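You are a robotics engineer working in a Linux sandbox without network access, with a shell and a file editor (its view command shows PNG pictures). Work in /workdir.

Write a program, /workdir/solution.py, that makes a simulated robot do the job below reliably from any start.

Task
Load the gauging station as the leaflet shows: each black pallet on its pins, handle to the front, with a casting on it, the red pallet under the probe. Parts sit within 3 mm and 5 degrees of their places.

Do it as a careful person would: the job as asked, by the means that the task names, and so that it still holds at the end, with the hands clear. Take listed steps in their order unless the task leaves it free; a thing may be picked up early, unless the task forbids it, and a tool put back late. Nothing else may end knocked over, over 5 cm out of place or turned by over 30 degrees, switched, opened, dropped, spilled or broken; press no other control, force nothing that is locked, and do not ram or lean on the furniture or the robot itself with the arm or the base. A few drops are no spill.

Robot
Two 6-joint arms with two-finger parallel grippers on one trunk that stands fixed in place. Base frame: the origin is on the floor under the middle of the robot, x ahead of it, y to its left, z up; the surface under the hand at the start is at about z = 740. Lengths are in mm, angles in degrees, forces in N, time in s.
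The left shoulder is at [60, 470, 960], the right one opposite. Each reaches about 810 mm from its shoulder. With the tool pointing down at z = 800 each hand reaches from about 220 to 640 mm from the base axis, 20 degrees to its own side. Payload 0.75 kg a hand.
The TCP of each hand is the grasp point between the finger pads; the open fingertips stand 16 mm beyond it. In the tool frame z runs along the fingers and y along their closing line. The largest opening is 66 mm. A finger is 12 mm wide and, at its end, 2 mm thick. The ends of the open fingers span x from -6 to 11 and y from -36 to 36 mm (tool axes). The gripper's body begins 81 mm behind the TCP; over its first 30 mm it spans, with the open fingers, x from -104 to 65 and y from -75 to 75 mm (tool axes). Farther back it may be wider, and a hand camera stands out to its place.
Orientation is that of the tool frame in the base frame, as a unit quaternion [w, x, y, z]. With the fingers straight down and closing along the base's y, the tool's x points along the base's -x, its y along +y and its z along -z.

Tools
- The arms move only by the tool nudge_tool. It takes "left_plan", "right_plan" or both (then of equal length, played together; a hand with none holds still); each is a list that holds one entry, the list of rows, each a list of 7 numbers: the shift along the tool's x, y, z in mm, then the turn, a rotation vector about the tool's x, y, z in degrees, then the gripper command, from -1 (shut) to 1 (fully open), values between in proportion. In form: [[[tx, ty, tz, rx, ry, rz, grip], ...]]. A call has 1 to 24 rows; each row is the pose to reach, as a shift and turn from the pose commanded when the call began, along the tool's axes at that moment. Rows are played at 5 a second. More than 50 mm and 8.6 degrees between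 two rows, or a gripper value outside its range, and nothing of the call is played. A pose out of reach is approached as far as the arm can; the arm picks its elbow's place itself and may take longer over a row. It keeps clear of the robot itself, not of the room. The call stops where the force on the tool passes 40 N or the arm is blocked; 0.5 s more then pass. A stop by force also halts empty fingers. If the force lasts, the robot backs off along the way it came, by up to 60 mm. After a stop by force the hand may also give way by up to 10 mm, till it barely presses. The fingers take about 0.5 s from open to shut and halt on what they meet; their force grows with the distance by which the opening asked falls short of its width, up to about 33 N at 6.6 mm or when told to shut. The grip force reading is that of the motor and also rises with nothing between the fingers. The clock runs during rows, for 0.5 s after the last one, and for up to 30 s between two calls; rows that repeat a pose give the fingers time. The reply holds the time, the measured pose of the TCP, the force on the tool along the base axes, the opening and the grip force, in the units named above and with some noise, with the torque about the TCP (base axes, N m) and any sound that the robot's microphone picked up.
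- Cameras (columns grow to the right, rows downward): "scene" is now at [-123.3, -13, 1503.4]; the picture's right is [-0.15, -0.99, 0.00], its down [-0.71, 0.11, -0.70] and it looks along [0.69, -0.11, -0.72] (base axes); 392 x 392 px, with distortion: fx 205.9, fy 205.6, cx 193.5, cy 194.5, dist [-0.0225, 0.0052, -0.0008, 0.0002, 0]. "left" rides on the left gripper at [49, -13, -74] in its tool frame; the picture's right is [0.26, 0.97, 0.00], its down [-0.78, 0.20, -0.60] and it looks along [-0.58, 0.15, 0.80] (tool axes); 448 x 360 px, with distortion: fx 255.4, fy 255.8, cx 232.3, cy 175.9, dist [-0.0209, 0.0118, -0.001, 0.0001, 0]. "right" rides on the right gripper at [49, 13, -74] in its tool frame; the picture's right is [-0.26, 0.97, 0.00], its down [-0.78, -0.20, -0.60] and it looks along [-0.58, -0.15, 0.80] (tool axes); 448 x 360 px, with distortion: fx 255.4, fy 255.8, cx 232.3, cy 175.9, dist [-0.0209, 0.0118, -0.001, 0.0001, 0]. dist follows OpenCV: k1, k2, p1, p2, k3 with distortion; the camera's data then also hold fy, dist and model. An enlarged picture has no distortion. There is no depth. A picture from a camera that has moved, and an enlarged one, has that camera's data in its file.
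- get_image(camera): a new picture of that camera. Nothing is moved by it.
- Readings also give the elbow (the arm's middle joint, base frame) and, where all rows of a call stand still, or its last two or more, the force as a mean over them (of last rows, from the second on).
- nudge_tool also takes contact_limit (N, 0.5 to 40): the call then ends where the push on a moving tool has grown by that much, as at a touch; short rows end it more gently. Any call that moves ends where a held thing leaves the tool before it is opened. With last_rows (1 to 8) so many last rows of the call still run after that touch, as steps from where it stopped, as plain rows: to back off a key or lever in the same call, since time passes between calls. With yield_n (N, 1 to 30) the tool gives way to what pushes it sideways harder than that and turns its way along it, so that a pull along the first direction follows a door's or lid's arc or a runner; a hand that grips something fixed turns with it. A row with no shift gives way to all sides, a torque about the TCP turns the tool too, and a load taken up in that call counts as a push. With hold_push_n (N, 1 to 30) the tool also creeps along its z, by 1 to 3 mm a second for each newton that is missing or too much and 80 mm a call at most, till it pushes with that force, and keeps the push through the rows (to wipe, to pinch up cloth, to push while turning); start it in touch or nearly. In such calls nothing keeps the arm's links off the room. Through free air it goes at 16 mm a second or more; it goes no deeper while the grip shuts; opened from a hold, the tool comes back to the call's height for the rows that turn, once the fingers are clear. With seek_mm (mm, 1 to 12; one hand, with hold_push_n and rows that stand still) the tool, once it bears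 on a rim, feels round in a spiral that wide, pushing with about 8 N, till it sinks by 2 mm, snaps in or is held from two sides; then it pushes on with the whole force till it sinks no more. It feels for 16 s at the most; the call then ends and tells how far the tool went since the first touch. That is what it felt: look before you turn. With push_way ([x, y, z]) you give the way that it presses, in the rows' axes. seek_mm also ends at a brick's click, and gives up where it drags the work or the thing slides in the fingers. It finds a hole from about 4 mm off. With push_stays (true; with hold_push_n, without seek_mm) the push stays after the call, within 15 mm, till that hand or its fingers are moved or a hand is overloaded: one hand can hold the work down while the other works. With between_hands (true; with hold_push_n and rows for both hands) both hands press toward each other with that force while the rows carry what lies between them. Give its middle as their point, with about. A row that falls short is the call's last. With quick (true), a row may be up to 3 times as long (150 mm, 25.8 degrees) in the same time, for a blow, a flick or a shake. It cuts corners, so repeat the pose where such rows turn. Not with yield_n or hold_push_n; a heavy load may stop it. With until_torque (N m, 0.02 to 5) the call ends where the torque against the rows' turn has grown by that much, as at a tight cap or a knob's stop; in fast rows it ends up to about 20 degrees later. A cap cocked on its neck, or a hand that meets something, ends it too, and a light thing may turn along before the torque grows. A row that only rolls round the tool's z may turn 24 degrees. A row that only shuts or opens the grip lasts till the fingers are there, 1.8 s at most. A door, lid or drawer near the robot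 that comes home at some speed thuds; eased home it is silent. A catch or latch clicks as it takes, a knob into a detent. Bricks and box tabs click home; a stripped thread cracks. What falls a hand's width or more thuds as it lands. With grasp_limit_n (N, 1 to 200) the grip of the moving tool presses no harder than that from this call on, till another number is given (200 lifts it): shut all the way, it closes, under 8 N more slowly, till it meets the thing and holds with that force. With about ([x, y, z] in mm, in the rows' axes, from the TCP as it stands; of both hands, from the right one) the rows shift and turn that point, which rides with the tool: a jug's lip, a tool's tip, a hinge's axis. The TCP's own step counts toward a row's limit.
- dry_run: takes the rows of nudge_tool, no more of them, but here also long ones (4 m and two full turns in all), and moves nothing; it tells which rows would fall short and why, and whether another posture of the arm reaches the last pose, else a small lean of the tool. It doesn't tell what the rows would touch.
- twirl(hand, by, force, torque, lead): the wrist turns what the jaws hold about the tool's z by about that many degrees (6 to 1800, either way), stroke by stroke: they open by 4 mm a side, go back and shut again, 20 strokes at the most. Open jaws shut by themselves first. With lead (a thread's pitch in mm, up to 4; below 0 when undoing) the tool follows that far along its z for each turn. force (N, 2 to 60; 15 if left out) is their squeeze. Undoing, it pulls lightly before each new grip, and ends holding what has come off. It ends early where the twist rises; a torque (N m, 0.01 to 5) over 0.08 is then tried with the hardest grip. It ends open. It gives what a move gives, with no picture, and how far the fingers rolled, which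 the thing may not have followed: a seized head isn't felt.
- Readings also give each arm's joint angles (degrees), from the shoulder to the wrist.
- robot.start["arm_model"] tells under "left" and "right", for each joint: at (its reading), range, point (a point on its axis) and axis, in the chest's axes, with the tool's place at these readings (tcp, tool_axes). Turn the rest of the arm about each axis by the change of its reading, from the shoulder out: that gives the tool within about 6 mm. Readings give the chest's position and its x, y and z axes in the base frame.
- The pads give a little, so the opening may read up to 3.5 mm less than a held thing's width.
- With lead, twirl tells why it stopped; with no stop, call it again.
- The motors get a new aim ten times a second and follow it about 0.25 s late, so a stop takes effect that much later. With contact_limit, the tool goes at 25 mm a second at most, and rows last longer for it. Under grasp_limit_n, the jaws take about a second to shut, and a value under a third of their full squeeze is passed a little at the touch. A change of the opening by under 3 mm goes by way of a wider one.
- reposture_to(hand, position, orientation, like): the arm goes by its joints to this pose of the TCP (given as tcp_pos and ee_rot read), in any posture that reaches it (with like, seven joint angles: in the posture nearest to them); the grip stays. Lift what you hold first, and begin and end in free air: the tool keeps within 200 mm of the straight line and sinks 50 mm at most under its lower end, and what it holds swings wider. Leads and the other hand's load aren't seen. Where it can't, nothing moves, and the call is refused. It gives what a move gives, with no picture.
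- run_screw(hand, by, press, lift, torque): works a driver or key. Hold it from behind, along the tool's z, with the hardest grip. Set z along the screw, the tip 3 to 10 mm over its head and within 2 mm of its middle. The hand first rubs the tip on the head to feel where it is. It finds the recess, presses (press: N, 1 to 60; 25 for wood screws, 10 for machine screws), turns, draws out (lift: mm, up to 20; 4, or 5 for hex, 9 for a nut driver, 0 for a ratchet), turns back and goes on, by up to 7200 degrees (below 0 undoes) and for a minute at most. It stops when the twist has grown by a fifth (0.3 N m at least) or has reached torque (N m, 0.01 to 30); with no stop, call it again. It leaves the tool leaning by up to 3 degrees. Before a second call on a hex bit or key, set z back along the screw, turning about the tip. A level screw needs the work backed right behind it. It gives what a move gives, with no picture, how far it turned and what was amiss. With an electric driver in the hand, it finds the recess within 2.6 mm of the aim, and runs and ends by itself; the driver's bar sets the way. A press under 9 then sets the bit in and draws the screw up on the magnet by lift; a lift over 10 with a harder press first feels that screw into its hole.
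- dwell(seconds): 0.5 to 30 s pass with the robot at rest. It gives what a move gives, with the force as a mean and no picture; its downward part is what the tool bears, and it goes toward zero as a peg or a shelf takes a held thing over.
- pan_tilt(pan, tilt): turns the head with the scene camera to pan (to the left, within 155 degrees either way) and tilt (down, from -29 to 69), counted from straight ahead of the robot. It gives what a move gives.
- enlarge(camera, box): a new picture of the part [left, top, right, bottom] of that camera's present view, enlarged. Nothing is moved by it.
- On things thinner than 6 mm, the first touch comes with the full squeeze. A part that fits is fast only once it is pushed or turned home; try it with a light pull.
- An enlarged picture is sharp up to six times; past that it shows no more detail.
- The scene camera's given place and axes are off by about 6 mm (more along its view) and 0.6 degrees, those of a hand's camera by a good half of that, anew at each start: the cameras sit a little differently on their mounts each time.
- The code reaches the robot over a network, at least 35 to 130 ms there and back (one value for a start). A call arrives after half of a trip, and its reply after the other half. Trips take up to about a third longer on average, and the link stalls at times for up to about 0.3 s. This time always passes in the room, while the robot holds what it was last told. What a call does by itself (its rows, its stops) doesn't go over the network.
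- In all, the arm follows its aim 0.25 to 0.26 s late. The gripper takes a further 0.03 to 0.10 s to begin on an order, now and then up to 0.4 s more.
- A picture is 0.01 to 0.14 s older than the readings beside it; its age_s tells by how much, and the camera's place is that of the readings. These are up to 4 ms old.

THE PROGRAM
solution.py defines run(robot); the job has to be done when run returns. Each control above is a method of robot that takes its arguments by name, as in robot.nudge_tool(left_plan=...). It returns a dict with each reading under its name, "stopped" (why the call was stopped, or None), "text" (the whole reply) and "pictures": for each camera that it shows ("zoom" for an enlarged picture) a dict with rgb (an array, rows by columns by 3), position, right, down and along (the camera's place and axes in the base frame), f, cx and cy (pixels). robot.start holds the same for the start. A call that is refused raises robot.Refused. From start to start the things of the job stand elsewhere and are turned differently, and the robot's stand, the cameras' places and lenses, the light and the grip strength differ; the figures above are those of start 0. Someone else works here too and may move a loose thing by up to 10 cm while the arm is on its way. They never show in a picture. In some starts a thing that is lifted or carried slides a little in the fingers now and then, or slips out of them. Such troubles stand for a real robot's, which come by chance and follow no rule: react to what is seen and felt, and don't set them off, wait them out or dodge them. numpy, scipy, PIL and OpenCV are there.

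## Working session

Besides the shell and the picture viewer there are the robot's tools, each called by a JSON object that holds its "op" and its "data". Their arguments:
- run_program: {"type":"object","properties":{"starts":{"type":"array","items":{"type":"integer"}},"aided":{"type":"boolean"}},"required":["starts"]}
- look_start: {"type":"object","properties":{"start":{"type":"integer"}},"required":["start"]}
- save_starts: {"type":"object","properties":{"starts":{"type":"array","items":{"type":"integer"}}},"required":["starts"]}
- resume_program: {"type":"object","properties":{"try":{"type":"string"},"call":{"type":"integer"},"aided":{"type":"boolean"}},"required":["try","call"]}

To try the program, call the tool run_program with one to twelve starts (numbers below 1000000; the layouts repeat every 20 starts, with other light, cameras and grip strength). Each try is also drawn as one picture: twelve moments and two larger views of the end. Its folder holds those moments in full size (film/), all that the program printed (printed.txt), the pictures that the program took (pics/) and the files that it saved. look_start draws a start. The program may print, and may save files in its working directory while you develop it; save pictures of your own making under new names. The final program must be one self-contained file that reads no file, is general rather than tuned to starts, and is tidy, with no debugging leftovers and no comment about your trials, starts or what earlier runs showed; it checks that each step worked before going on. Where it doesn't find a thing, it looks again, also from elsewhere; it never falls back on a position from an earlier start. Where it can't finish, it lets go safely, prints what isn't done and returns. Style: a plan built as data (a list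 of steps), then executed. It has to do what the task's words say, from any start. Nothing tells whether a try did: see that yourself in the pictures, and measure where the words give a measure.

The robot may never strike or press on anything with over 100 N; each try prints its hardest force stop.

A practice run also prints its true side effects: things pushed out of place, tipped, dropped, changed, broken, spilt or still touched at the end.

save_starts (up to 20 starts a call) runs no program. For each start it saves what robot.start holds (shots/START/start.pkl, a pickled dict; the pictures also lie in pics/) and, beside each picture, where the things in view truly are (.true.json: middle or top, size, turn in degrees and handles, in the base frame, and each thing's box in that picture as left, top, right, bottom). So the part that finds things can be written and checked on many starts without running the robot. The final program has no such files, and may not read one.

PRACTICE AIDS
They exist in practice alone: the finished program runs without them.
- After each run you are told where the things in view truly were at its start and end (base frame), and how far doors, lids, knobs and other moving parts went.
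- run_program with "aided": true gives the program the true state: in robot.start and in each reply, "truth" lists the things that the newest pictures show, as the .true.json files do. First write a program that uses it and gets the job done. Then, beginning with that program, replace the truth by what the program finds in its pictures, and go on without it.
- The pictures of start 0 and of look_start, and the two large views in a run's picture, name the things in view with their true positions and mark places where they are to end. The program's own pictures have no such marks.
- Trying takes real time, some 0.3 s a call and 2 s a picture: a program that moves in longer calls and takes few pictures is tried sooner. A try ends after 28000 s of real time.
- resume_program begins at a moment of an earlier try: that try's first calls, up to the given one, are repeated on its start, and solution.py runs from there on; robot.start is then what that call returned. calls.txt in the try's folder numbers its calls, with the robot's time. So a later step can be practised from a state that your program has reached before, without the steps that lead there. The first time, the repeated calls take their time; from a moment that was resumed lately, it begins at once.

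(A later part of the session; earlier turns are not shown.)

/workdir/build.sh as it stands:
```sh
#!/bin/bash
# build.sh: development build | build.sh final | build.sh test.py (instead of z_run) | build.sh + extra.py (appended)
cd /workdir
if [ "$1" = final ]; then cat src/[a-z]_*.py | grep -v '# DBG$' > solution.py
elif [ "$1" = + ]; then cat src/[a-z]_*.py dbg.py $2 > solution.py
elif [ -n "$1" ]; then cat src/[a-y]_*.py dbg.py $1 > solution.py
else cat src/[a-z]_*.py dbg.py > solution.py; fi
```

View /workdir/view/m1.png

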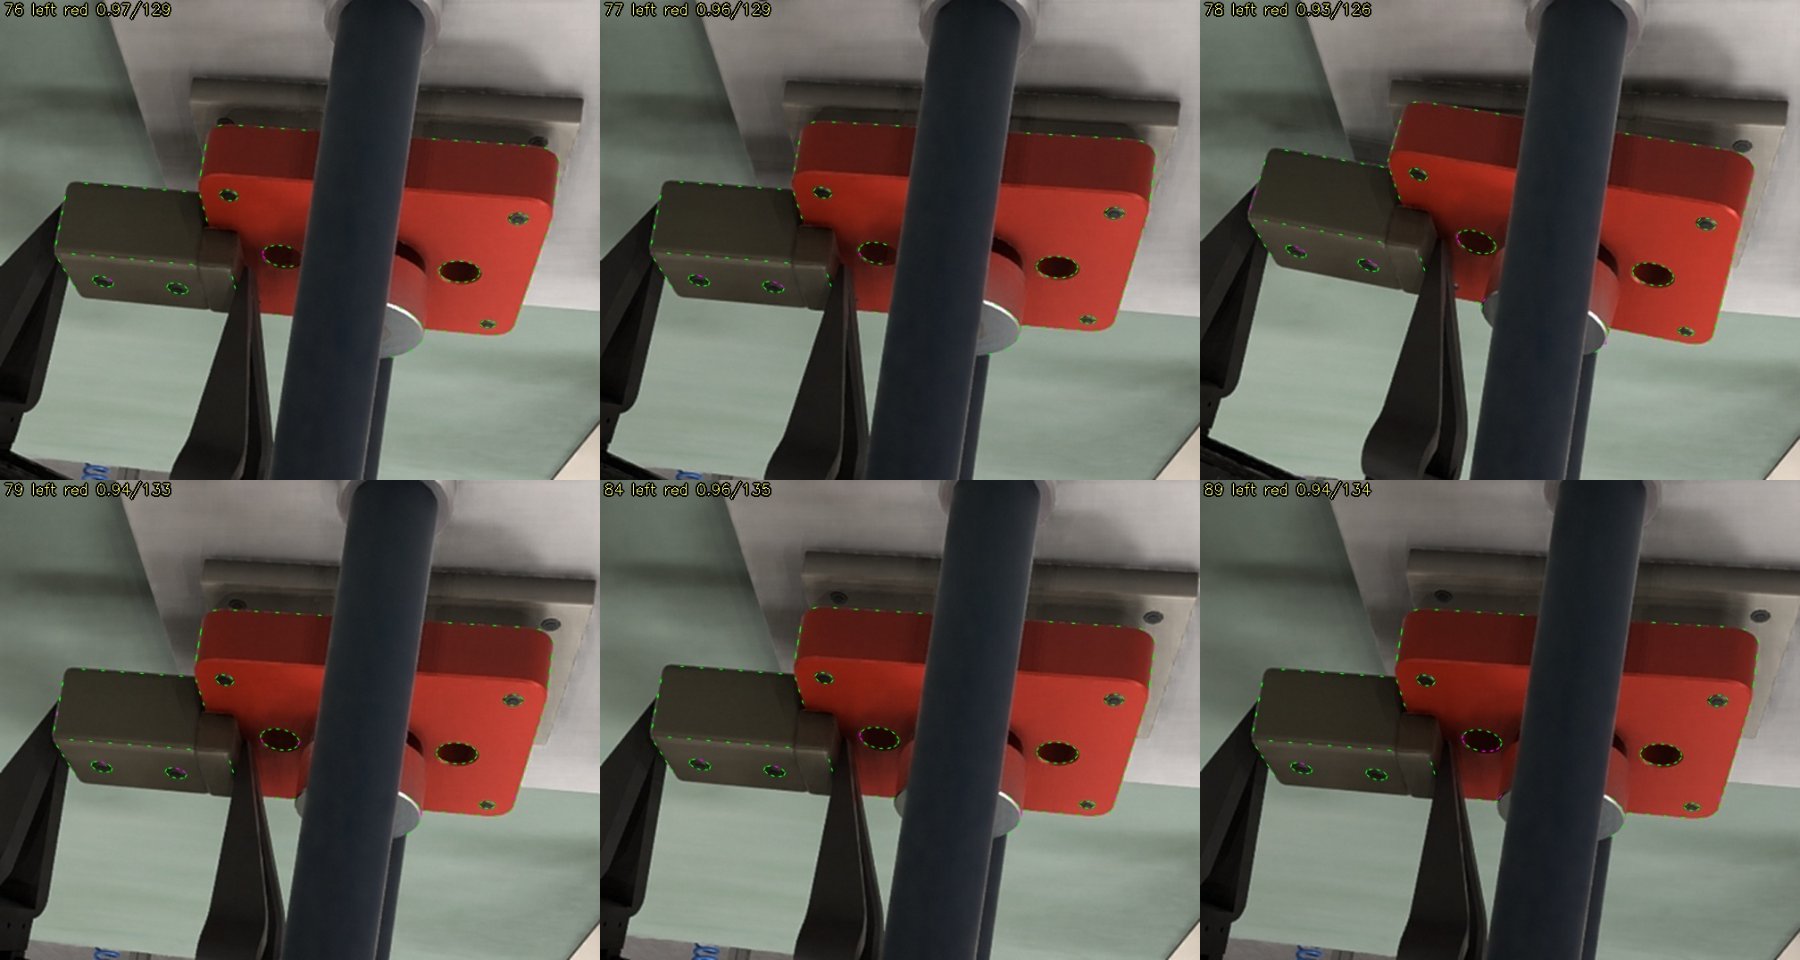

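```bash
cd /workdir && cp src_bak14/h_cell.py src/h_cell.py && diff -r src src_bak14 && ./build.sh final; grep -nE "DBG|note\(|debug\(|pickle|open\(|time\.|truth|keep_" solution.py; awk 'length>120' solution.py | wc -l; wc -l solution.py; python3 -c "
import importlib.util as u; s=u.spec_from_file_location('s','solution.py'); m=u.module_from_spec(s); import sys; sys.modules['s']=m; s.loader.exec_module(m); print(m.PLAN)"; python3 -m pyflakes solution.py 2>&1 | head; md5sum solution.py; cat src/b_shapes.py src/c_vision.py
```

```text
1211:def sweep(hand, first, last, keep_level):
1217:    if not keep_level:
1238:def route(hand, start, goal, things, keep_level=False):
1258:        legs = [sweep(hand, first, last, keep_level)
1528:            path = route(hand, hand.place, goal, things, keep_level=True)
0
1874 solution.py
[Step(kind='black', nest=2), Step(kind='black', nest=1), Step(kind='black', nest=0), Step(kind='casting', nest=2), Step(kind='casting', nest=1), Step(kind='casting', nest=0), Step(kind='red', nest=3)]
python3.13: No module named pyflakes
1ee70dad57c195ab335bc72a2607a4d2  solution.py

# ---------------------------------------------------------------- shapes of the things

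# How the colour changes from the inside of an outline to its outside.
DARK = np.array([0.25, 0.5, 0.25])
BRIGHT = -DARK
RED = np.array([-0.6, 0.5, 0.1])
BLUE = np.array([0.5, 0.2, -0.7])
EITHER = np.zeros(3)  # brighter or darker, as the metal happens to shine
# From where an outline is one: only where its side wall faces the camera, only where not, or only edge on.
NEAR, ALWAYS, FAR, EDGE_ON = 1, 0, -1, 2


def edge_rows(points, outward, colour, seen, along=None):
    """Edge samples, a row each: place, tangent, outward normal, colour step, from where it is seen."""
    count = len(points)
    along = np.cross([0, 0, 1.0], outward) if along is None else along
    columns = [np.broadcast_to(c, (count, 3)) for c in (points, along, outward, colour)]
    return np.column_stack(columns + [np.full(count, seen)])


def arc(x, y, z, radius, colour, seen=ALWAYS, count=10, start=0.0, span=360.0):
    angles = np.radians(start + span * (np.arange(count) + 0.5) / count)
    outward = np.column_stack([np.cos(angles), np.sin(angles), np.zeros(count)])
    return edge_rows([x, y, z] + radius * outward, outward, colour, seen)


def line(first, second, outward, colour, seen=ALWAYS, spacing=6.0):
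    first, way = np.array(first, float), np.subtract(second, first)
    count = max(1, round(norm(way) / spacing))
    points = first + np.outer((np.arange(count) + 0.5) / count, way)
    return edge_rows(points, np.array(outward, float), colour, seen, way / norm(way))


def outline(x0, x1, y0, y1, z, radius, colour, seen=ALWAYS, spacing=6.0):
    """A level rectangle with rounded corners."""
    a, b, c, d = x0 + radius, x1 - radius, y0 + radius, y1 - radius
    rows = [line((a, y0, z), (b, y0, z), (0, -1, 0), colour, seen, spacing),
            line((a, y1, z), (b, y1, z), (0, 1, 0), colour, seen, spacing),
            line((x0, c, z), (x0, d, z), (-1, 0, 0), colour, seen, spacing),
            line((x1, c, z), (x1, d, z), (1, 0, 0), colour, seen, spacing)]
    if radius > 4:
        for quarter, (x, y) in enumerate([(b, d), (a, d), (a, c), (b, c)]):
            rows.append(arc(x, y, z, radius, colour, seen, 2, 90 * quarter, 90))
    return np.vstack(rows)


def moved_edges(rows, pose):
    axes = pose[:3, :3].T
    return np.column_stack([apply(pose, rows[:, :3]), rows[:, 3:6] @ axes, rows[:, 6:9] @ axes, rows[:, 9:]])


def uprights(x, y, radius, z0, z1, colour, count, start=0, span=350):
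    """The side of a standing round, which is an outline where it is seen edge on."""
    side = line((radius, 0, z0), (radius, 0, z1), (1, 0, 0), colour, EDGE_ON, (z1 - z0) / count)
    return np.vstack([moved_edges(side, level(x, y, 0, yaw)) for yaw in range(start, start + span + 1, 10)])


def corners(x, y):
    return [(x, y), (-x, y), (-x, -y), (x, -y)]


def box(x0, x1, y0, y1, z0, z1):
    return np.array(list(itertools.product((x0, x1), (y0, y1), (z0, z1))), float)


def drum(x, y, radius, z0, z1, sides=12):
    angles = 2 * np.pi * np.arange(sides) / sides
    return np.array([(x + radius * np.cos(a), y + radius * np.sin(a), z) for a in angles for z in (z0, z1)])


class Shape:
    """A rigid thing: the edges that show in a picture, and the convex solids that it fills."""

    def __init__(self, edges=(), solids=(box(0, 0.1, 0, 0.1, 0, 0.1),)):
        self.edges = np.vstack(edges) if len(edges) else np.zeros((0, 13))
        self.hulls = [ConvexHull(solid) for solid in solids]
        planes = [np.unique(hull.equations.round(4), axis=0) for hull in self.hulls]
        self.planes = np.vstack(planes)
        self.firsts = np.cumsum([0] + [len(part) for part in planes[:-1]])
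        vertices = np.vstack(solids)
        self.low, self.high = vertices.min(axis=0), vertices.max(axis=0)

    def skin(self):
        """Points spread over its surface."""
        points = []
        for hull in self.hulls:
            for triangle in hull.points[hull.simplices]:
                count = 1 + int(norm(triangle - np.roll(triangle, 1, axis=0), axis=1).max() / 8)
                shares = [(a, b, count - a - b) for a in range(count + 1) for b in range(count + 1 - a)]
                points.append(np.array(shares) @ triangle / count)
        points = np.vstack([hull.points for hull in self.hulls] + points)
        return points[np.unique((points / 11).round(), axis=0, return_index=True)[1]]

    def heights(self, points):
        return points @ self.planes[:, :3].T + self.planes[:, 3]

    def hides(self, eye, points, margin):
        """Which points it hides from the eye when grown by margin; all in its own frame."""
        if not len(points):
            return np.zeros(0, bool)
        start, end = self.heights(points) - margin, self.heights(eye) - margin
        inward = start > end
        crossing = start / np.where(inward, start - end, np.minimum(start - end, -1e-9))
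        enter = np.maximum.reduceat(np.where(inward, crossing, 0), self.firsts, axis=1)
        leave = np.minimum.reduceat(np.where(inward, 1, crossing), self.firsts, axis=1)
        return (np.maximum(enter, 0) < np.minimum(leave, 1)).any(axis=1)

    def distance(self, points, limit):
        """How near the points, given in its own frame, come to it; limit at the most."""
        near = points[((points > self.low - limit) & (points < self.high + limit)).all(axis=1)]
        if not len(near):
            return limit
        return min(limit, np.maximum.reduceat(self.heights(near), self.firsts, axis=1).min())


PIN_SPACING, PIN_HEIGHT = 28.0, 7.0  # a pin from the middle of its nest, and over its plate
TABLE_Z, TRAY_FLOOR = 740.0, 4.0
STORE_TOP, GAUGE_TOP, GAUGE_Y = 62.0, 20.0, -245.0
BOSS_TOP, SPIGOT_TOP = 22.0, 34.0
NESTS = [level(0, y, STORE_TOP) for y in (100, 0, -100)] + [level(0, GAUGE_Y, GAUGE_TOP, 90)]


def pallet_shape(red):
    """Origin under the middle of the body; the handle points along -x."""
    body, fitting, bevel, hole = (RED, -RED, 16, (6.2, -RED)) if red else (DARK, BRIGHT, 15.3, (6.7, DARK))
    edges = [outline(-49.85, 49.85, -39.85, 39.85, bevel, 8, body, FAR),
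             outline(-49.9, 49.9, -39.9, 39.9, 0.8, 8, body, NEAR)]
    edges += [uprights(x, y, 7.8, 2, 14, body, 3, 90 * quarter, 90) for quarter, (x, y) in enumerate(corners(42, 32))]
    edges += [arc(x, 0, 15.9, *hole, count=14) for x in (-PIN_SPACING, PIN_SPACING)]
    edges += [arc(x, y, 16.3, 2.5, fitting, count=6) for x, y in corners(41, 31)]
    edges += [arc(x, 0, 30, 3.3, DARK, count=8) for x in (-60, -85)]
    edges += [line((-97.5, -11, 28.6), (-97.5, 11, 28.6), (-1, 0, 0), RED, FAR),
              line((-40.1, -11, 28.9), (-40.1, 11, 28.9), (1, 0, 0), fitting, FAR),
              line((-40.9, -11, 29.1), (-40.9, 11, 29.1), (1, 0, 0), BRIGHT, NEAR)]
    for side in (-1, 1):
        edges += [line((-94, 14.75 * side, 28.1), (-68, 14.75 * side, 28.1), (0, side, 0), DARK, FAR),
                  line((-94, 13.9 * side, 29), (-50, 13.9 * side, 29), (0, side, 0), BRIGHT, NEAR),
                  line((-94, 14.5 * side, 5.7), (-56, 14.5 * side, 5.7), (0, side, 0), DARK, NEAR),
                  uprights(-95.6, 12.7 * side, 1.85, 8, 28, DARK, 4, 135 - 45 * side, 90)]
    if red:
        edges += [arc(0, 0, 38.1, 19.75, EITHER, FAR, count=16), arc(0, 0, 37.6, 19.8, BRIGHT, NEAR, count=24),
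                  arc(0, 0, 38.3, 9.6, EITHER, count=16)]
        top = drum(0, 0, 20, BOSS_TOP, 38)
    else:
        edges += [arc(0, 0, 31.9, 8.55, BRIGHT, NEAR, count=16), arc(0, 0, 34, 6.5, BRIGHT, FAR, count=12),
                  arc(0, 0, 20.9, 17.4, BRIGHT, NEAR, count=20), arc(0, 0, 16.3, 17.8, DARK, NEAR, count=20)]
        top = drum(0, 0, 8.5, BOSS_TOP, SPIGOT_TOP)
    plate = np.vstack([drum(x, y, 8, 0, 16) for x, y in corners(42, 32)])
    return Shape(edges, [plate, box(-97.6, -40.2, -14.7, 14.7, 6, 29.8), drum(0, 0, 17.5, 16, BOSS_TOP), top])


def station_shape():
    """Origin on the table under the middle nest of the store; the nests lie along y."""
    nest = [arc(x, y, 0.2, 2.6, DARK, count=8) for x, y in corners(45, 27)]
    for x in (-PIN_SPACING, PIN_SPACING):
        nest += [arc(x, 0, 4.45, 5.8, BRIGHT, NEAR, count=12), arc(x, 0, 0.1, 5.9, DARK, NEAR, count=12)]
    nest += [outline(-54.4, 54.4, -35.5, 35.5, -0.4, 2, BRIGHT, NEAR, 12)]
    edges = [moved_edges(np.vstack(nest), place) for place in NESTS]
    edges += [moved_edges(outline(-54.4, 54.4, -35.5, 35.5, 0, 2, BRIGHT, FAR, 12), place) for place in NESTS[:3]]
    edges += [arc(x, y, 13.6, 4.4, DARK, count=8) for x in (-70, 70) for y in (-300, 140)]
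    edges += [outline(-81.7, 81.7, -319.5, 164, 11.4, 2, RED * [1, 1, -1], FAR, 20),
              outline(-81.7, 81.7, -319.7, 164, 12, 2, BRIGHT, NEAR, 30)]
    edges += [uprights(x, GAUGE_Y, 10.4, 24, 132, DARK, 6) for x in (-65, 65)]
    solids = [box(-82, 82, -320, 164, 0, 12), box(-78, 78, GAUGE_Y - 13, GAUGE_Y + 13, 138, 165)]
    solids += [apply(place, box(-54.5, 54.5, -35.5, 35.5, -7, 0)) for place in NESTS]
    solids += [box(x - 10, x + 10, -155, 155, 12, 56) for x in (-44, 44)]
    solids += [drum(x, GAUGE_Y, radius, 12, top, 8) for x in (-65, 65) for radius, top in ((11, 140), (15, 20))]
    solids += [drum(0, GAUGE_Y, *probe_part, 6) for probe_part in ((3, 90, 120), (9, 112, 140), (13, 165, 188))]
    return Shape(edges, solids)


LUG_PITCH = 60


def casting_shape(close):
    """Origin under the middle of the bore; a lug points along x. From close by, its shine depends on the view."""
    bright, dark = (EITHER, EITHER) if close else (BRIGHT, DARK)
    between_lugs = np.arange(1, 37) % 6 != 0
    edges = [arc(0, 0, 20, 26.53, bright, count=36, start=5)[between_lugs], arc(0, 0, 20, 20.97, dark, count=36),
             arc(0, 0, 10, 14.05, bright, count=24), arc(0, 0, 10, 9.55, dark, count=18)]
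    if close:
        edges += [arc(0, 0, 1.7, 23.95, EITHER, NEAR, count=36), arc(0, 0, 15, 27, EITHER, NEAR, 36, 5)[between_lugs]]
    lug = arc(26.83, 0, 19.8, 2.6, bright, count=4, start=-80, span=160)
    edges += [moved_edges(lug, level(0, 0, 0, yaw)) for yaw in range(0, 360, LUG_PITCH)]
    wall = [(x, y, z) for x, z in ((20, 0), (23.2, 0), (26.4, 20), (20, 20)) for y in (-5.3, 5.3)]
    return Shape(edges, [apply(level(0, 0, 0, yaw), wall) for yaw in range(0, 360, 24)] + [drum(0, 0, 23.2, 0, 3)])


def tray_shape():
    wall = [(0, 14), (3.5, 14), (8, 3), (5, 0)]  # how far inside the outline, and how high
    rims = [[(side * (50 - inset), end * (150 - inset), z) for inset, z in wall for side in sides for end in ends]
            for sides, ends in (([1], [-1, 1]), ([-1], [-1, 1]), ([-1, 1], [1]), ([-1, 1], [-1]))]
    return Shape([outline(-50, 50, -150, 150, 12.5, 10, BLUE, spacing=12)], rims)


def leaflet_shape():
    """Origin under the middle of its front edge; it leans back along x."""
    edges = [line((0, -210, 1), (0, 210, 1), (-1, 0, 0), BRIGHT, spacing=12),
             line((144, -210, 265), (144, 210, 265), (0, 0, 1), BRIGHT, spacing=24)]
    edges += [line((0, y, 1), (144, y, 265), (0, y / 210, 0), BRIGHT, spacing=12) for y in (-210, 210)]
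    return Shape(edges, [[(x, y, z) for x, z in ((0, 0), (144, 265), (193, 0)) for y in (-210, 210)]])


@functools.lru_cache(maxsize=None)
def fingers_shape(width):
    """Both fingers with their carriages, in the tool's frame."""
    tip = [(-2, 0, 15.4), (7.4, 0, 15.4), (-2, 2.1, 15.4), (7.4, 2.1, 15.4)]
    blade = np.array(tip + [(-24.6, 5.9, -51), (-22, 27.5, -45), (19.8, 5.3, -45), (19.8, 27.5, -45)])
    edges, solids = [], []
    for side in (-1, 1):
        def place(points):
            return (np.array(points) + [0, width / 2, 0]) * [1, side, 1]
        solids += [place(blade), place(box(-24, 25, 5, 28, -72, -45))]
        edges += [line(*place([tip[0], (-14, 3.1, -20)]), (-1, 0, 0), DARK, spacing=3),
                  line(*place([(-1, 0, 15.4), (6.4, 0, 15.4)]), (0, 0, 1), DARK, spacing=1),
                  line(*place([tip[3], (13.7, 14.9, -15)]), (1, side / 2, 0), DARK, spacing=3)]
    return Shape(edges, solids)


SHAPES = {"black": pallet_shape(False), "red": pallet_shape(True), "casting": casting_shape(False),
          "station": station_shape(), "tray": tray_shape(), "leaflet": leaflet_shape()}
CLOSE_SHAPES = dict(SHAPES, casting=casting_shape(True))
LUG_RING = Shape([arc(0, 0, 19.5, 28, BRIGHT, count=180)], [drum(0, 0, 26.4, 0, 20, 24)])
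GRIPPER = Shape(solids=[box(-24, 24, -75, 75, -100, -72), box(-34, 24, -24, 24, -132, -72),
                        box(24, 65, -24, 24, -92, -69), drum(0, 0, 38, -228, -130, 8),
                        [(x, y, z) for x, z in ((-97, -98), (-110, -122), (-68, -140), (-34, -110))
                         for y in (-23, 23)]])
LINK = Shape(solids=[drum(0, 0, 42, 0, 305, 8)])
PLATFORM = Shape(solids=[box(-300, 176, -700, 700, 600, 832)]
                 + [drum(60, y, radius, 832, top) for y in (-470, 470) for radius, top in ((100, 945), (75, 1020))])
PLATFORM_EDGE = line((179, -380, 832), (179, 380, 832), (1, 0, 0), DARK, spacing=10)


@dataclass(eq=False)
class Thing:
    """A shape at a pose in the room."""
    kind: str
    pose: np.ndarray
    shape: Shape = None

    def __post_init__(self):
        self.shape = self.shape or SHAPES[self.kind]

    @property
    def points(self):
        return apply(self.pose, self.shape.skin)

    def moved(self, shift):
        return Thing(self.kind, shifted(self.pose, *shift), self.shape)


def nearest(points, things, limit):
    """How near the points come to the things; limit at the most."""
    low, high = points.min(axis=0), points.max(axis=0)
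    middle, radius = (low + high) / 2, norm(high - low) / 2
    for thing in things:
        back = inv(thing.pose)
        centre = apply(back, middle)
        if norm(centre - np.clip(centre, thing.shape.low, thing.shape.high)) < radius + limit:
            limit = min(limit, thing.shape.distance(apply(back, points), max(limit, 1)))
    return limit


def apart(thing, things, limit):
    """How near a thing comes to the table and to others, their thin parts included."""
    points = thing.points
    return min([points[:, 2].min() - TABLE_Z, nearest(points, things, limit)]
               + [nearest(other.points, [thing], limit) for other in things])


def fall(thing, things):
    """How far a thing would sink before it meets something."""
    return next(depth for depth in itertools.count(0, 3) if apart(thing.moved((0, 0, -depth)), things, 2) < 2)

# ---------------------------------------------------------------- fitting shapes to pictures

class View:
    """A picture with its camera."""

    def __init__(self, picture):
        self.rgb = np.ascontiguousarray(picture["rgb"], np.float32)
        self.size = np.array(self.rgb.shape[1::-1])
        self.f = np.array([picture["f"], picture.get("fy", picture["f"])], float)
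        self.centre = np.array([picture["cx"], picture["cy"]], float)
        self.dist = np.array(picture.get("dist", np.zeros(5)), float)
        axes = np.column_stack([picture[key] for key in ("right", "down", "along")])
        self.pose = frame(picture["position"], Rotation.from_matrix(axes).as_matrix())
        self.blurs = {}

    def matrix(self):
        return np.array([[self.f[0], 0, self.centre[0]], [0, self.f[1], self.centre[1]], [0, 0, 1]])

    def pixels(self, points):
        """Where points, given in the camera's frame, show."""
        xy = points[..., :2] / np.maximum(points[..., 2:], 1.0)
        if self.dist.any():
            k1, k2, p1, p2, k3 = self.dist
            x, y = xy[..., 0], xy[..., 1]
            r = np.minimum(x * x + y * y, 4.0)
            gain = 1 + r * (k1 + r * (k2 + r * k3))
            xy = np.stack([x * gain + 2 * p1 * x * y + p2 * (r + 2 * x * x),
                           y * gain + p1 * (r + 2 * y * y) + 2 * p2 * x * y], axis=-1)
        return xy * self.f + self.centre

    def shows(self, pixels, border=3):
        return ((pixels > border) & (pixels < self.size - 1 - border)).all(axis=-1)

    def colours(self, pixels, blur):
        if blur not in self.blurs:
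            self.blurs[blur] = cv2.GaussianBlur(self.rgb, (0, 0), blur)
        pixels = pixels.astype(np.float32)
        return cv2.remap(self.blurs[blur], pixels[..., 0], pixels[..., 1], cv2.INTER_LINEAR,
                         borderMode=cv2.BORDER_REPLICATE)


def mosaic(pictures, f, low, high):
    """Pictures from one place as one view, later ones on top; it spans the slopes from low to high."""
    width, height = (f * (high - low)).astype(int)
    whole = View(dict(pictures[0], rgb=np.zeros((height, width, 3)), f=f, fy=f, cx=-f * low[0], cy=-f * low[1],
                      dist=np.zeros(5)))
    for view in map(View, pictures):
        pixels, _ = cv2.initUndistortRectifyMap(view.matrix(), view.dist, None, whole.matrix(), (width, height),
                                                cv2.CV_32FC2)
        inside = cv2.inRange(pixels, (0, 0), tuple(view.size - 1.0))
        part = cv2.remap(view.rgb, pixels, None, cv2.INTER_CUBIC, borderMode=cv2.BORDER_REPLICATE)
        cv2.copyTo(part, inside, whole.rgb)
    return whole


def visible_edges(shape, pose, screens):
    """The edges of a shape that the camera can see; screens are (shape, pose, margin), all in its frame."""
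    edges = shape.edges
    eye = inv(pose)[:3, 3]
    sight = eye - edges[:, :3]
    sight /= norm(sight, axis=1, keepdims=True)
    facing = (sight * edges[:, 6:9]).sum(axis=1)
    keep = np.select([edges[:, 12] == seen for seen in (NEAR, FAR, EDGE_ON)],
                     [facing > 0.12, facing < 0.02, np.abs(facing) < 0.1], True)
    keep &= (np.abs(sight[:, 2]) > 0.1) & (np.abs((sight * edges[:, 3:6]).sum(axis=1)) < 0.97)
    keep[keep] = ~shape.hides(eye, edges[keep, :3], -0.8)
    lifted = edges[:, :3] + 7 * sight  # off whatever it stands on
    for other, other_pose, margin in screens:
        back = inv(other_pose)
        keep[keep] = ~other.hides(back[:3, 3], apply(back @ pose, lifted[keep]), margin)
    return edges[keep]


def edge_image(view, edges, pose):
    """The edges that fall in the picture, with their pixels and their outward normals there."""
    points = apply(pose, edges[:, :3])
    pixels = view.pixels(points)
    keep = view.shows(pixels) & (points[:, 2] > 20)
    edges, points, pixels = edges[keep], points[keep], pixels[keep]
    along, outward = (view.pixels(points + 0.2 * edges[:, k:k + 3] @ pose[:3, :3].T) - pixels for k in (3, 6))
    normals = along[:, ::-1] * [1, -1] / (norm(along, axis=1, keepdims=True) + 1e-9)
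    return edges, pixels, normals * np.sign((normals * outward).sum(axis=1, keepdims=True))


def step_size(change, colour):
    """A change of colour, as far as it is the expected one."""
    return np.where(colour.any(axis=-1), (change * colour).sum(axis=-1), np.abs(change @ DARK))


def edge_strength(before, after, colour):
    """The colour step between two pixels, against their brightness."""
    return step_size(after - before, colour) / ((after + before).mean(axis=-1) / 2 + 40)


def search(view, shape, guesses, screens, reach, blur=2.0, taken=()):
    """Slide each guess by up to reach pixels, but not onto a taken place; the best (score, pose) first."""
    steps = np.arange(-int(reach / blur), int(reach / blur) + 1) * blur
    shifts = np.stack(np.meshgrid(steps, steps), axis=-1).reshape(-1, 2)
    shifts = shifts[norm(shifts, axis=1) <= reach]
    results = []
    for guess in guesses:
        edges, pixels, normals = edge_image(view, visible_edges(shape, guess, screens), guess)
        if len(edges) < 12:
            continue
        weight = min(len(edges), 120)  # a few edges match anywhere
        every = slice(None, None, 1 + len(edges) // (200 if len(guesses) < 60 else 100))
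        edges, spots, half = edges[every], pixels[every] + shifts[:, None], normals[every] * blur
        strength = edge_strength(view.colours(spots - half, blur), view.colours(spots + half, blur), edges[:, 9:12])
        scores = np.tanh(strength / 0.12).mean(axis=1)
        for place in taken:
            scores[norm(view.pixels(guess[:3, 3]) + shifts - view.pixels(place), axis=1) < 10] = -1
        middle = pixels.mean(axis=0) - view.centre
        old, new = (np.append(p / view.f, 1) for p in (middle, middle + shifts[scores.argmax()]))
        axis = np.cross(old, new) / (norm(old) * norm(new))
        results.append((weight * scores.max(), frame(axes=turn(np.degrees(axis))) @ guess))
    return sorted(results, key=lambda result: -result[0])


def nearest_steps(view, edges, pixels, normals, reach):
    """How far along each normal the fitting colour step lies, and how strong it is."""
    pitch = max(0.5, reach / 8)
    steps = pitch * np.arange(-int(reach / pitch) - 2, int(reach / pitch) + 3)
    spots = pixels[:, None] + steps[:, None] * normals[:, None]
    side = (normals[:, ::-1] * [1, -1])[:, None]
    profile = sum(view.colours(spots + k * side, 0.8 if reach < 6 else 1.4) for k in (-1, 0, 1)) / 3
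    rise = step_size(profile[:, 2:] - profile[:, :-2], edges[:, None, 9:12])
    rise /= 2 * pitch * (profile.mean(axis=(1, 2))[:, None] + 40)
    middle, steps = rise[:, 1:-1], steps[2:-2]
    peak = (middle >= rise[:, :-2]) & (middle > rise[:, 2:]) & (middle > 0)
    best = (np.sqrt(np.abs(middle)) * peak * np.exp(-0.7 * (steps / reach) ** 2)).argmax(axis=1)
    rows = np.arange(len(best))
    before, top, after = (rise[rows, best + k] for k in (0, 1, 2))
    fine = 0.5 * (before - after) / np.minimum(before - 2 * top + after, -1e-9)
    return steps[best] + pitch * np.clip(fine, -0.5, 0.5), top * peak[rows, best]


@dataclass
class Fit:
    pose: np.ndarray
    share: float = 0.0  # of the edges that should show, those that do
    count: int = 0

    @property
    def merit(self):
        return self.share ** 3 * self.count


def fit(views, shape, pose, screens=(), prior=None, slack=(30, 30, 30, 20, 20, 20), reaches=(8, 5, 3, 2, 2)):
    """Fit a shape's pose in the camera's frame to pictures from one place.

    It is drawn toward prior, the less the greater the slack of each shift and turn in its own axes."""
    prior = pose if prior is None else prior
    pull = np.diag(1 / np.square(np.array(slack, float)))
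    result = Fit(pose)
    for reach in reaches:
        visible = visible_edges(shape, pose, screens)
        rows, misses, weights = [], [], []
        for view in views:
            edges, pixels, normals = edge_image(view, visible, pose)
            if not len(edges):
                continue
            miss, strength = nearest_steps(view, edges, pixels, normals, reach)
            points = apply(pose, edges[:, :3])
            push = normals * view.f / points[:, 2:]
            push = np.column_stack([push, -(push * points[:, :2]).sum(axis=1) / points[:, 2]]) @ pose[:3, :3]
            rows.append(np.hstack([push, np.radians(np.cross(edges[:, :3], push))]))
            misses.append(miss)
            weights.append(np.clip((strength - 0.005) / 0.03, 0, 1))
        if sum(map(len, rows)) < 12:
            return Fit(pose)
        rows, misses, weights = np.vstack(rows), np.concatenate(misses), np.concatenate(weights)
        to_prior = inv(pose) @ prior
        to_prior = np.concatenate([to_prior[:3, 3], rotvec(to_prior)])
        step = np.zeros(6)
        for width in reach * np.array([1.0, 0.6, 0.4, 0.35]):
            trust = weights / (1 + ((misses - rows @ step) / width) ** 2) ** 2 / max(0.7, reach / 4) ** 2
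            normal = rows.T @ (rows * trust[:, None]) + pull
            step = np.linalg.solve(normal, rows.T @ (trust * misses) + pull @ to_prior)
        pose = pose @ frame(step[:3], turn(step[3:]))
        found = (weights > 0.1) & (np.abs(misses - rows @ step) < 1.3)
        result = Fit(pose, found.mean(), int(found.sum()))
    return result


def screens_of(things, camera):
    """What may stand in the way of a camera at that pose, in its frame."""
    back = inv(camera)
    return [(thing.shape, back @ thing.pose, 2) for thing in things] + [(PLATFORM, back, 4)]


def outlines(things, others, camera):
    """The edges of things that show past each other and past the others, in the room's frame."""
    rows = []
    for thing in things:
        screens = screens_of([other for other in things + others if other is not thing], camera)
        shape = CLOSE_SHAPES.get(thing.kind, thing.shape)
        rows.append(moved_edges(visible_edges(shape, inv(camera) @ thing.pose, screens), thing.pose))
    rows = np.vstack(rows)
    rows[:, 12] = ALWAYS
    return rows
```

```bash
cd /workdir && grep -v '# DBG$' src/e_survey.py
```

```text
# ---------------------------------------------------------------- finding the things

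AREA = box(190, 760, -700, 620, TABLE_Z, TABLE_Z + 60)  # where loose things are looked for
COUNTS = {"station": 1, "leaflet": 1, "tray": 1, "red": 1, "black": 3, "casting": 3}
PARTS = ("red", "black", "casting")
NOUNS = {"station": "station", "red": "red pallet", "black": "black pallet", "casting": "casting"}
GOOD_SHARE = {"station": 0.7, "leaflet": 0.75, "tray": 0.65, "red": 0.74, "black": 0.74, "casting": 0.65}
# The enlarged parts of the scene camera's picture, as slopes: left, top, right, bottom.
TILES = [(-0.65, -0.65, 0.65, 0.1)] + [(left, -0.24, left + 0.58, 0.34) for left in (-0.85, -0.29, 0.27)]


def scene_view(robot):
    """A sharp view of the table from the head."""
    pictures = [robot.get_image(camera="scene")["pictures"]["scene"]]
    plain = View(pictures[0])
    for tile in TILES:
        pixels = np.clip(np.reshape(tile, (2, 2)) * plain.f + plain.centre, 0, plain.size - 1)
        pictures.append(robot.enlarge(camera="scene", box=pixels.astype(int).ravel().tolist())["pictures"]["zoom"])
    return mosaic(pictures, 700, np.array([-0.85, -0.55]), np.array([0.85, 0.34]))


def set_right(view, edges, slack, reaches):
    """Correct a view's pose by edges whose places in the room are known."""
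    eye = frame(view.pose[:3, 3])
    seen = fit([view], Shape([moved_edges(edges, inv(eye))]), inv(view.pose) @ eye, slack=slack, reaches=reaches)
    if seen.share > 0.5:
        view.pose = eye @ inv(seen.pose)


def spots(view, kind, count, found):
    """The places whose colours, seen from above, are most like such a thing's."""
    pitch, height, eye = 3.0, 22 if kind == "casting" else 14, view.pose[:3, 3]
    xs, ys = (np.arange(AREA[:, k].min(), AREA[:, k].max(), pitch) for k in (0, 1))
    grid = np.stack(np.broadcast_arrays(xs[:, None], ys, TABLE_Z + height), axis=-1)
    pixels = view.pixels(apply(inv(view.pose), grid))
    seen = view.shows(pixels) & ~PLATFORM.hides(eye, grid.reshape(-1, 3), 6).reshape(grid.shape[:2])
    if not seen.any():
        return []
    colours = view.colours(pixels, 1.0)
    table = np.median(colours[seen], axis=0)
    red, green, blue = np.moveaxis(np.where(seen[..., None], colours / table, 1), -1, 0)

    def disc(image, outer, inner=0.0):
        radii = norm(np.mgrid[-20:21, -20:21], axis=0) * pitch
        kernel = (inner <= radii) & (radii <= outer)
        return cv2.filter2D(image, -1, kernel / kernel.sum())

    if kind == "casting":
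        likeness = 2 * disc(red, 26.5, 21) - disc(red, 19, 15) - disc(red, 37, 31)
    elif kind == "black":
        dark = np.clip(0.85 - np.max([red - 0.25, green, blue - 0.2], axis=0), 0, 0.25)
        likeness = disc(dark, 42) - disc(dark, 60, 54) / 2
    else:
        likeness = disc({"red": red - green, "tray": blue - red}[kind], 45)
        if kind == "tray":
            likeness = cv2.GaussianBlur(likeness, (0, 0), 15)
    peaks = likeness == cv2.dilate(likeness, np.ones((13, 13)))
    places = grid[peaks][np.argsort(-likeness[peaks])][:8 * count]
    for thing in found:
        places = places[~thing.shape.hides(apply(inv(thing.pose), eye), apply(inv(thing.pose), places), 0)]
    return places[:count, :2]


def standing_guesses(view, kind, found):
    """Groups of poses that such a thing may have on the table, and how far (mm) from them it may be."""
    if kind == "station":
        return [[level(x, y, TABLE_Z, yaw) for yaw in range(-12, 13, 3)]
                for x in (440, 520, 600) for y in (-120, 0, 120)], 75
    if kind == "leaflet":
        return [[found[0].pose @ level(x, y, 0, yaw) for yaw in range(-24, 25, 3)]
                for x in (120, 180) for y in (-120, -20, 80)], 65
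    if kind == "tray":
        return [[level(x, y + along, TABLE_Z, yaw) for yaw in range(-40, 41, 5) for along in (-50, 0, 50)]
                for x, y in spots(view, kind, 2, [])], 40
    if kind == "casting":
        return [[level(x, y, TABLE_Z + TRAY_FLOOR)] for x, y in spots(view, kind, 10, found)], 12
    return [[level(x, y, TABLE_Z, yaw) for yaw in range(0, 360, 10)]
            for x, y in spots(view, kind, 2 * COUNTS[kind] + 1, found)], 32


def fallen_guesses(thing, x, y, things):
    """Poses of a part that lies anyhow, x and y from where it was last."""
    middle, above = (thing.shape.low + thing.shape.high) / 2, thing.moved((x, y, 60))
    place = apply(above.pose, middle) - [0, 0, fall(above, things)]
    tilts = [turn(tilt * np.array([np.cos(way), np.sin(way), 0])) for tilt in range(0, 71, 14)
             for way in np.linspace(0, 2 * np.pi, 1 + round(25 * np.sin(np.radians(tilt))), endpoint=False)]
    yaws = [0] if thing.kind == "casting" else range(0, 360, 15)
    return [frame(place - axes @ middle, axes) for axes in (tilt @ turn((0, 0, yaw)) for tilt in tilts for yaw in yaws)]


def by_lugs(view, pose, screens):
    """A casting's pose turned about its axis to where the bright lugs show."""
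    ring = visible_edges(LUG_RING, pose, screens)
    if len(ring) < 30:
        return pose
    red = view.colours(view.pixels(apply(pose, ring[:, :3]))[None], 0.8)[0, :, 0]
    bright = np.clip(red - np.median(red), 0, None)
    waves = 360 / LUG_PITCH
    phase = np.angle((bright - bright.mean()) @ np.exp(1j * waves * np.arctan2(ring[:, 1], ring[:, 0])), deg=True)
    return pose @ level(0, 0, 0, phase / waves)


def is_askew(thing):
    """Whether it does other than stand on the table or in the tray."""
    tilted = tilt_of(thing.pose) > (6 if thing.kind == "casting" else 3)
    return thing.kind in PARTS and (tilted or thing.pose[2, 3] > TABLE_Z + 9)


def rested(thing, eye, things):
    """A thing as the eye sees it, moved along the line of sight to where something bears it."""
    ray = (thing.pose[:3, 3] - eye) / norm(thing.pose[:3, 3] - eye)
    if is_askew(thing):
        depth = min(range(-20, 21), key=lambda depth: abs(apart(thing.moved(depth * ray), things, 12)) + abs(depth) / 4)
        thing = thing.moved(depth * ray)
    if is_askew(thing):
        return thing
    floor = TABLE_Z + TRAY_FLOOR * (thing.kind == "casting")
    return Thing(thing.kind, level(*eye + ray * (floor - eye[2]) / ray[2], yaw_of(thing.pose)))


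def is_likely(thing, seen, things):
    """Whether a fit is to be believed. A part that lies askew must show more of itself, and lie on something."""
    if thing.kind not in PARTS:
        return True
    if is_askew(thing):
        return seen.count >= (50 if thing.kind == "casting" else 70) and abs(apart(thing, things, 12)) < 7
    return seen.count >= 35


def slid(view, kind, guesses, reach, screens, found, count):
    """The best few guesses, each slid by up to reach mm to where it suits the view; in the camera's frame."""
    back = inv(view.pose)
    taken = [apply(back, thing.pose[:3, 3]) for thing in found if thing.kind == kind]
    guesses = [back @ guess for guess in guesses]
    reach_px = reach * view.f[0] / max(guesses[0][2, 3], 250)
    return search(view, SHAPES[kind], guesses, screens, reach_px, 1.5 + reach / 50, taken)[:count]


def find_standing(view, kind, found):
    """Fits of things of a kind that stand on the table."""
    (groups, reach), screens = standing_guesses(view, kind, found), screens_of(found, view.pose)
    slack = (30, 30, 30, 10, 10, 20) if kind in PARTS else (30, 30, 5, 0.6, 0.6, 20)
    return [fit([view], SHAPES[kind], pose, screens, slack=slack, reaches=(6, 4, 3, 2, 2))
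            for group in groups for _, pose in slid(view, kind, group, reach, screens, found, 2)]


def find_fallen(view, thing, x, y, found):
    """Fits of a part that has fallen. It may lie before the other things as well as behind, so they hide nothing."""
    return [fit([view], thing.shape, pose, slack=(30, 30, 30, 10, 10, 20), reaches=(6, 4, 3, 2, 2))
            for _, pose in slid(view, thing.kind, fallen_guesses(thing, x, y, found), 56, [], found, 250)]


def believed(view, kind, fits, found):
    """The things that such fits show, besides those already found; the best first."""
    screens, things = screens_of(found, view.pose), []
    fits = [fit([view], SHAPES[kind], by_lugs(view, seen.pose, screens) if kind == "casting" else seen.pose, screens,
                slack=(3, 3, 3, 1, 1, 3), reaches=(2, 2)) for seen in sorted(fits, key=lambda seen: -seen.merit)[:40]]
    fits.sort(key=lambda seen: -seen.merit)
    for seen in fits:
        thing = Thing(kind, view.pose @ seen.pose)
        if seen.share > GOOD_SHARE[kind] and all(gap(thing.pose, other.pose)[0] > 35 for other in things):
            thing = rested(thing, view.pose[:3, 3], found)
            is_new = all(gap(thing.pose, other.pose)[0] > 35 for other in found if other.kind == kind)
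            if is_new and is_likely(thing, seen, found):
                things.append(thing)
    return things


@dataclass(frozen=True)
class Step:
    """A part of that kind is to sit in that nest."""
    kind: str
    nest: int

    def __str__(self):
        where = ["in the left nest", "in the middle nest", "in the right nest", "under the probe"]
        return f"{NOUNS[self.kind]} {where[self.nest]}"


class Layout:
    """What is known of the things on the table."""

    def __init__(self, robot):
        self.robot = robot
        self.things = []  # the station first
        self.doubted = []  # things that may no longer be where they were
        self.seated = {}  # for each step that is done, its part
        self.eye = None  # the scene camera's pose, as the station shows it

    @property
    def station(self):
        return self.things[0]

    def besides(self, *things):
        return [thing for thing in self.things if thing not in things]

    def loose(self):
        return [thing for thing in self.besides(*self.seated.values()) if thing.kind in PARTS]

    def landmarks(self):
        return [self.station] + [thing for thing in self.seated.values() if thing.kind != "casting"]

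    def lacks(self, kind):
        return COUNTS[kind] - sum(thing.kind == kind for thing in self.things)

    def seat_of(self, step):
        return self.station.pose @ NESTS[step.nest] @ level(0, 0, BOSS_TOP if step.kind == "casting" else 0)

    def find_station(self):
        for pan in (0, 12, -12):
            self.robot.pan_tilt(pan=pan, tilt=50)
            view = scene_view(self.robot)
            set_right(view, PLATFORM_EDGE, (4, 4, 4, 0.4, 0.4, 0.4), (20, 14, 8, 4, 2))
            self.things = believed(view, "station", find_standing(view, "station", []), [])[:1]
            if self.things:
                set_right(view, outlines(self.things, [], view.pose), (8, 8, 8, 0.02, 0.02, 0.02), (3, 2, 2))
                self.eye = view.pose
                return
        raise Stuck("the station isn't to be seen")

    def shows(self, view, thing, before=()):
        """Whether a view shows a thing where it was; None if that place is hidden."""
        expected, screens = inv(view.pose) @ thing.pose, screens_of(self.besides(thing) + list(before), view.pose)
        if len(edge_image(view, visible_edges(thing.shape, expected, screens), expected)[0]) < 40:
            return None
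        seen = fit([view], thing.shape, expected, screens, slack=(2, 2, 1, 0.5, 0.5, 2), reaches=(4, 3, 2))
        limit = 4 if thing.kind in PARTS else 8
        return bool(seen.share > GOOD_SHARE[thing.kind] - 0.13 and max(gap(seen.pose, expected)) < limit)

    def review(self):
        """Check all things from the head, and search for those that aren't where they were."""
        view = scene_view(self.robot)
        view.pose = self.eye
        trusted = self.besides(self.station, *self.doubted)
        self.doubted += [thing for thing in trusted if self.shows(view, thing) is False]
        self.things = self.besides(*self.doubted)
        self.search(view)

    def search(self, view, before=()):
        """Search a view for what is lacking: standing anywhere, or lying anyhow near where it was."""
        def add(kind, fits, count):
            new = believed(view, kind, fits, self.things + list(before))[:count]
            self.things += new
            if new:
                restore()

        def restore():
            for old in self.doubted:
                if self.lacks(old.kind) and old not in self.things and self.shows(view, old, before):
                    self.things.append(old)

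        restore()
        for kind in COUNTS:
            if self.lacks(kind):
                add(kind, find_standing(view, kind, self.things + list(before)), self.lacks(kind))
        for x, y in [(0, 0), *(95 * turn((0, 0, yaw))[:2, 0] for yaw in range(0, 360, 60))]:
            for old in self.doubted:
                if old.kind in PARTS and self.lacks(old.kind) and old not in self.things:
                    add(old.kind, find_fallen(view, old, x, y, self.things), 1)
        self.things += [old for old in self.doubted if old.kind not in PARTS and self.lacks(old.kind)]
        self.doubted = [old for old in self.doubted if self.lacks(old.kind) and old not in self.things]

    def hiding_places(self):
        """Where a part may be hidden from the head: where it was, under the platform's edge, behind the station."""
        x, y = self.station.pose[:2, 3]
        places = [old.pose[:2, 3] for old in self.doubted] + [(230, y + along) for along in (0, -220, 220, -440, 440)]
        places += [(x + ahead, y + along)
                   for ahead, along in ((0, -240), (0, 0), (130, -240), (130, 0), (80, -480), (80, 330))]
        return [np.append(place, TABLE_Z) for place in places]

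    def confirm_steps(self):
        """A step stays done while its part is in place, and a casting's while its pallet is."""
        for step, thing in list(self.seated.items()):
            if thing not in self.things or step.kind == "casting" and Step("black", step.nest) not in self.seated:
                del self.seated[step]
```

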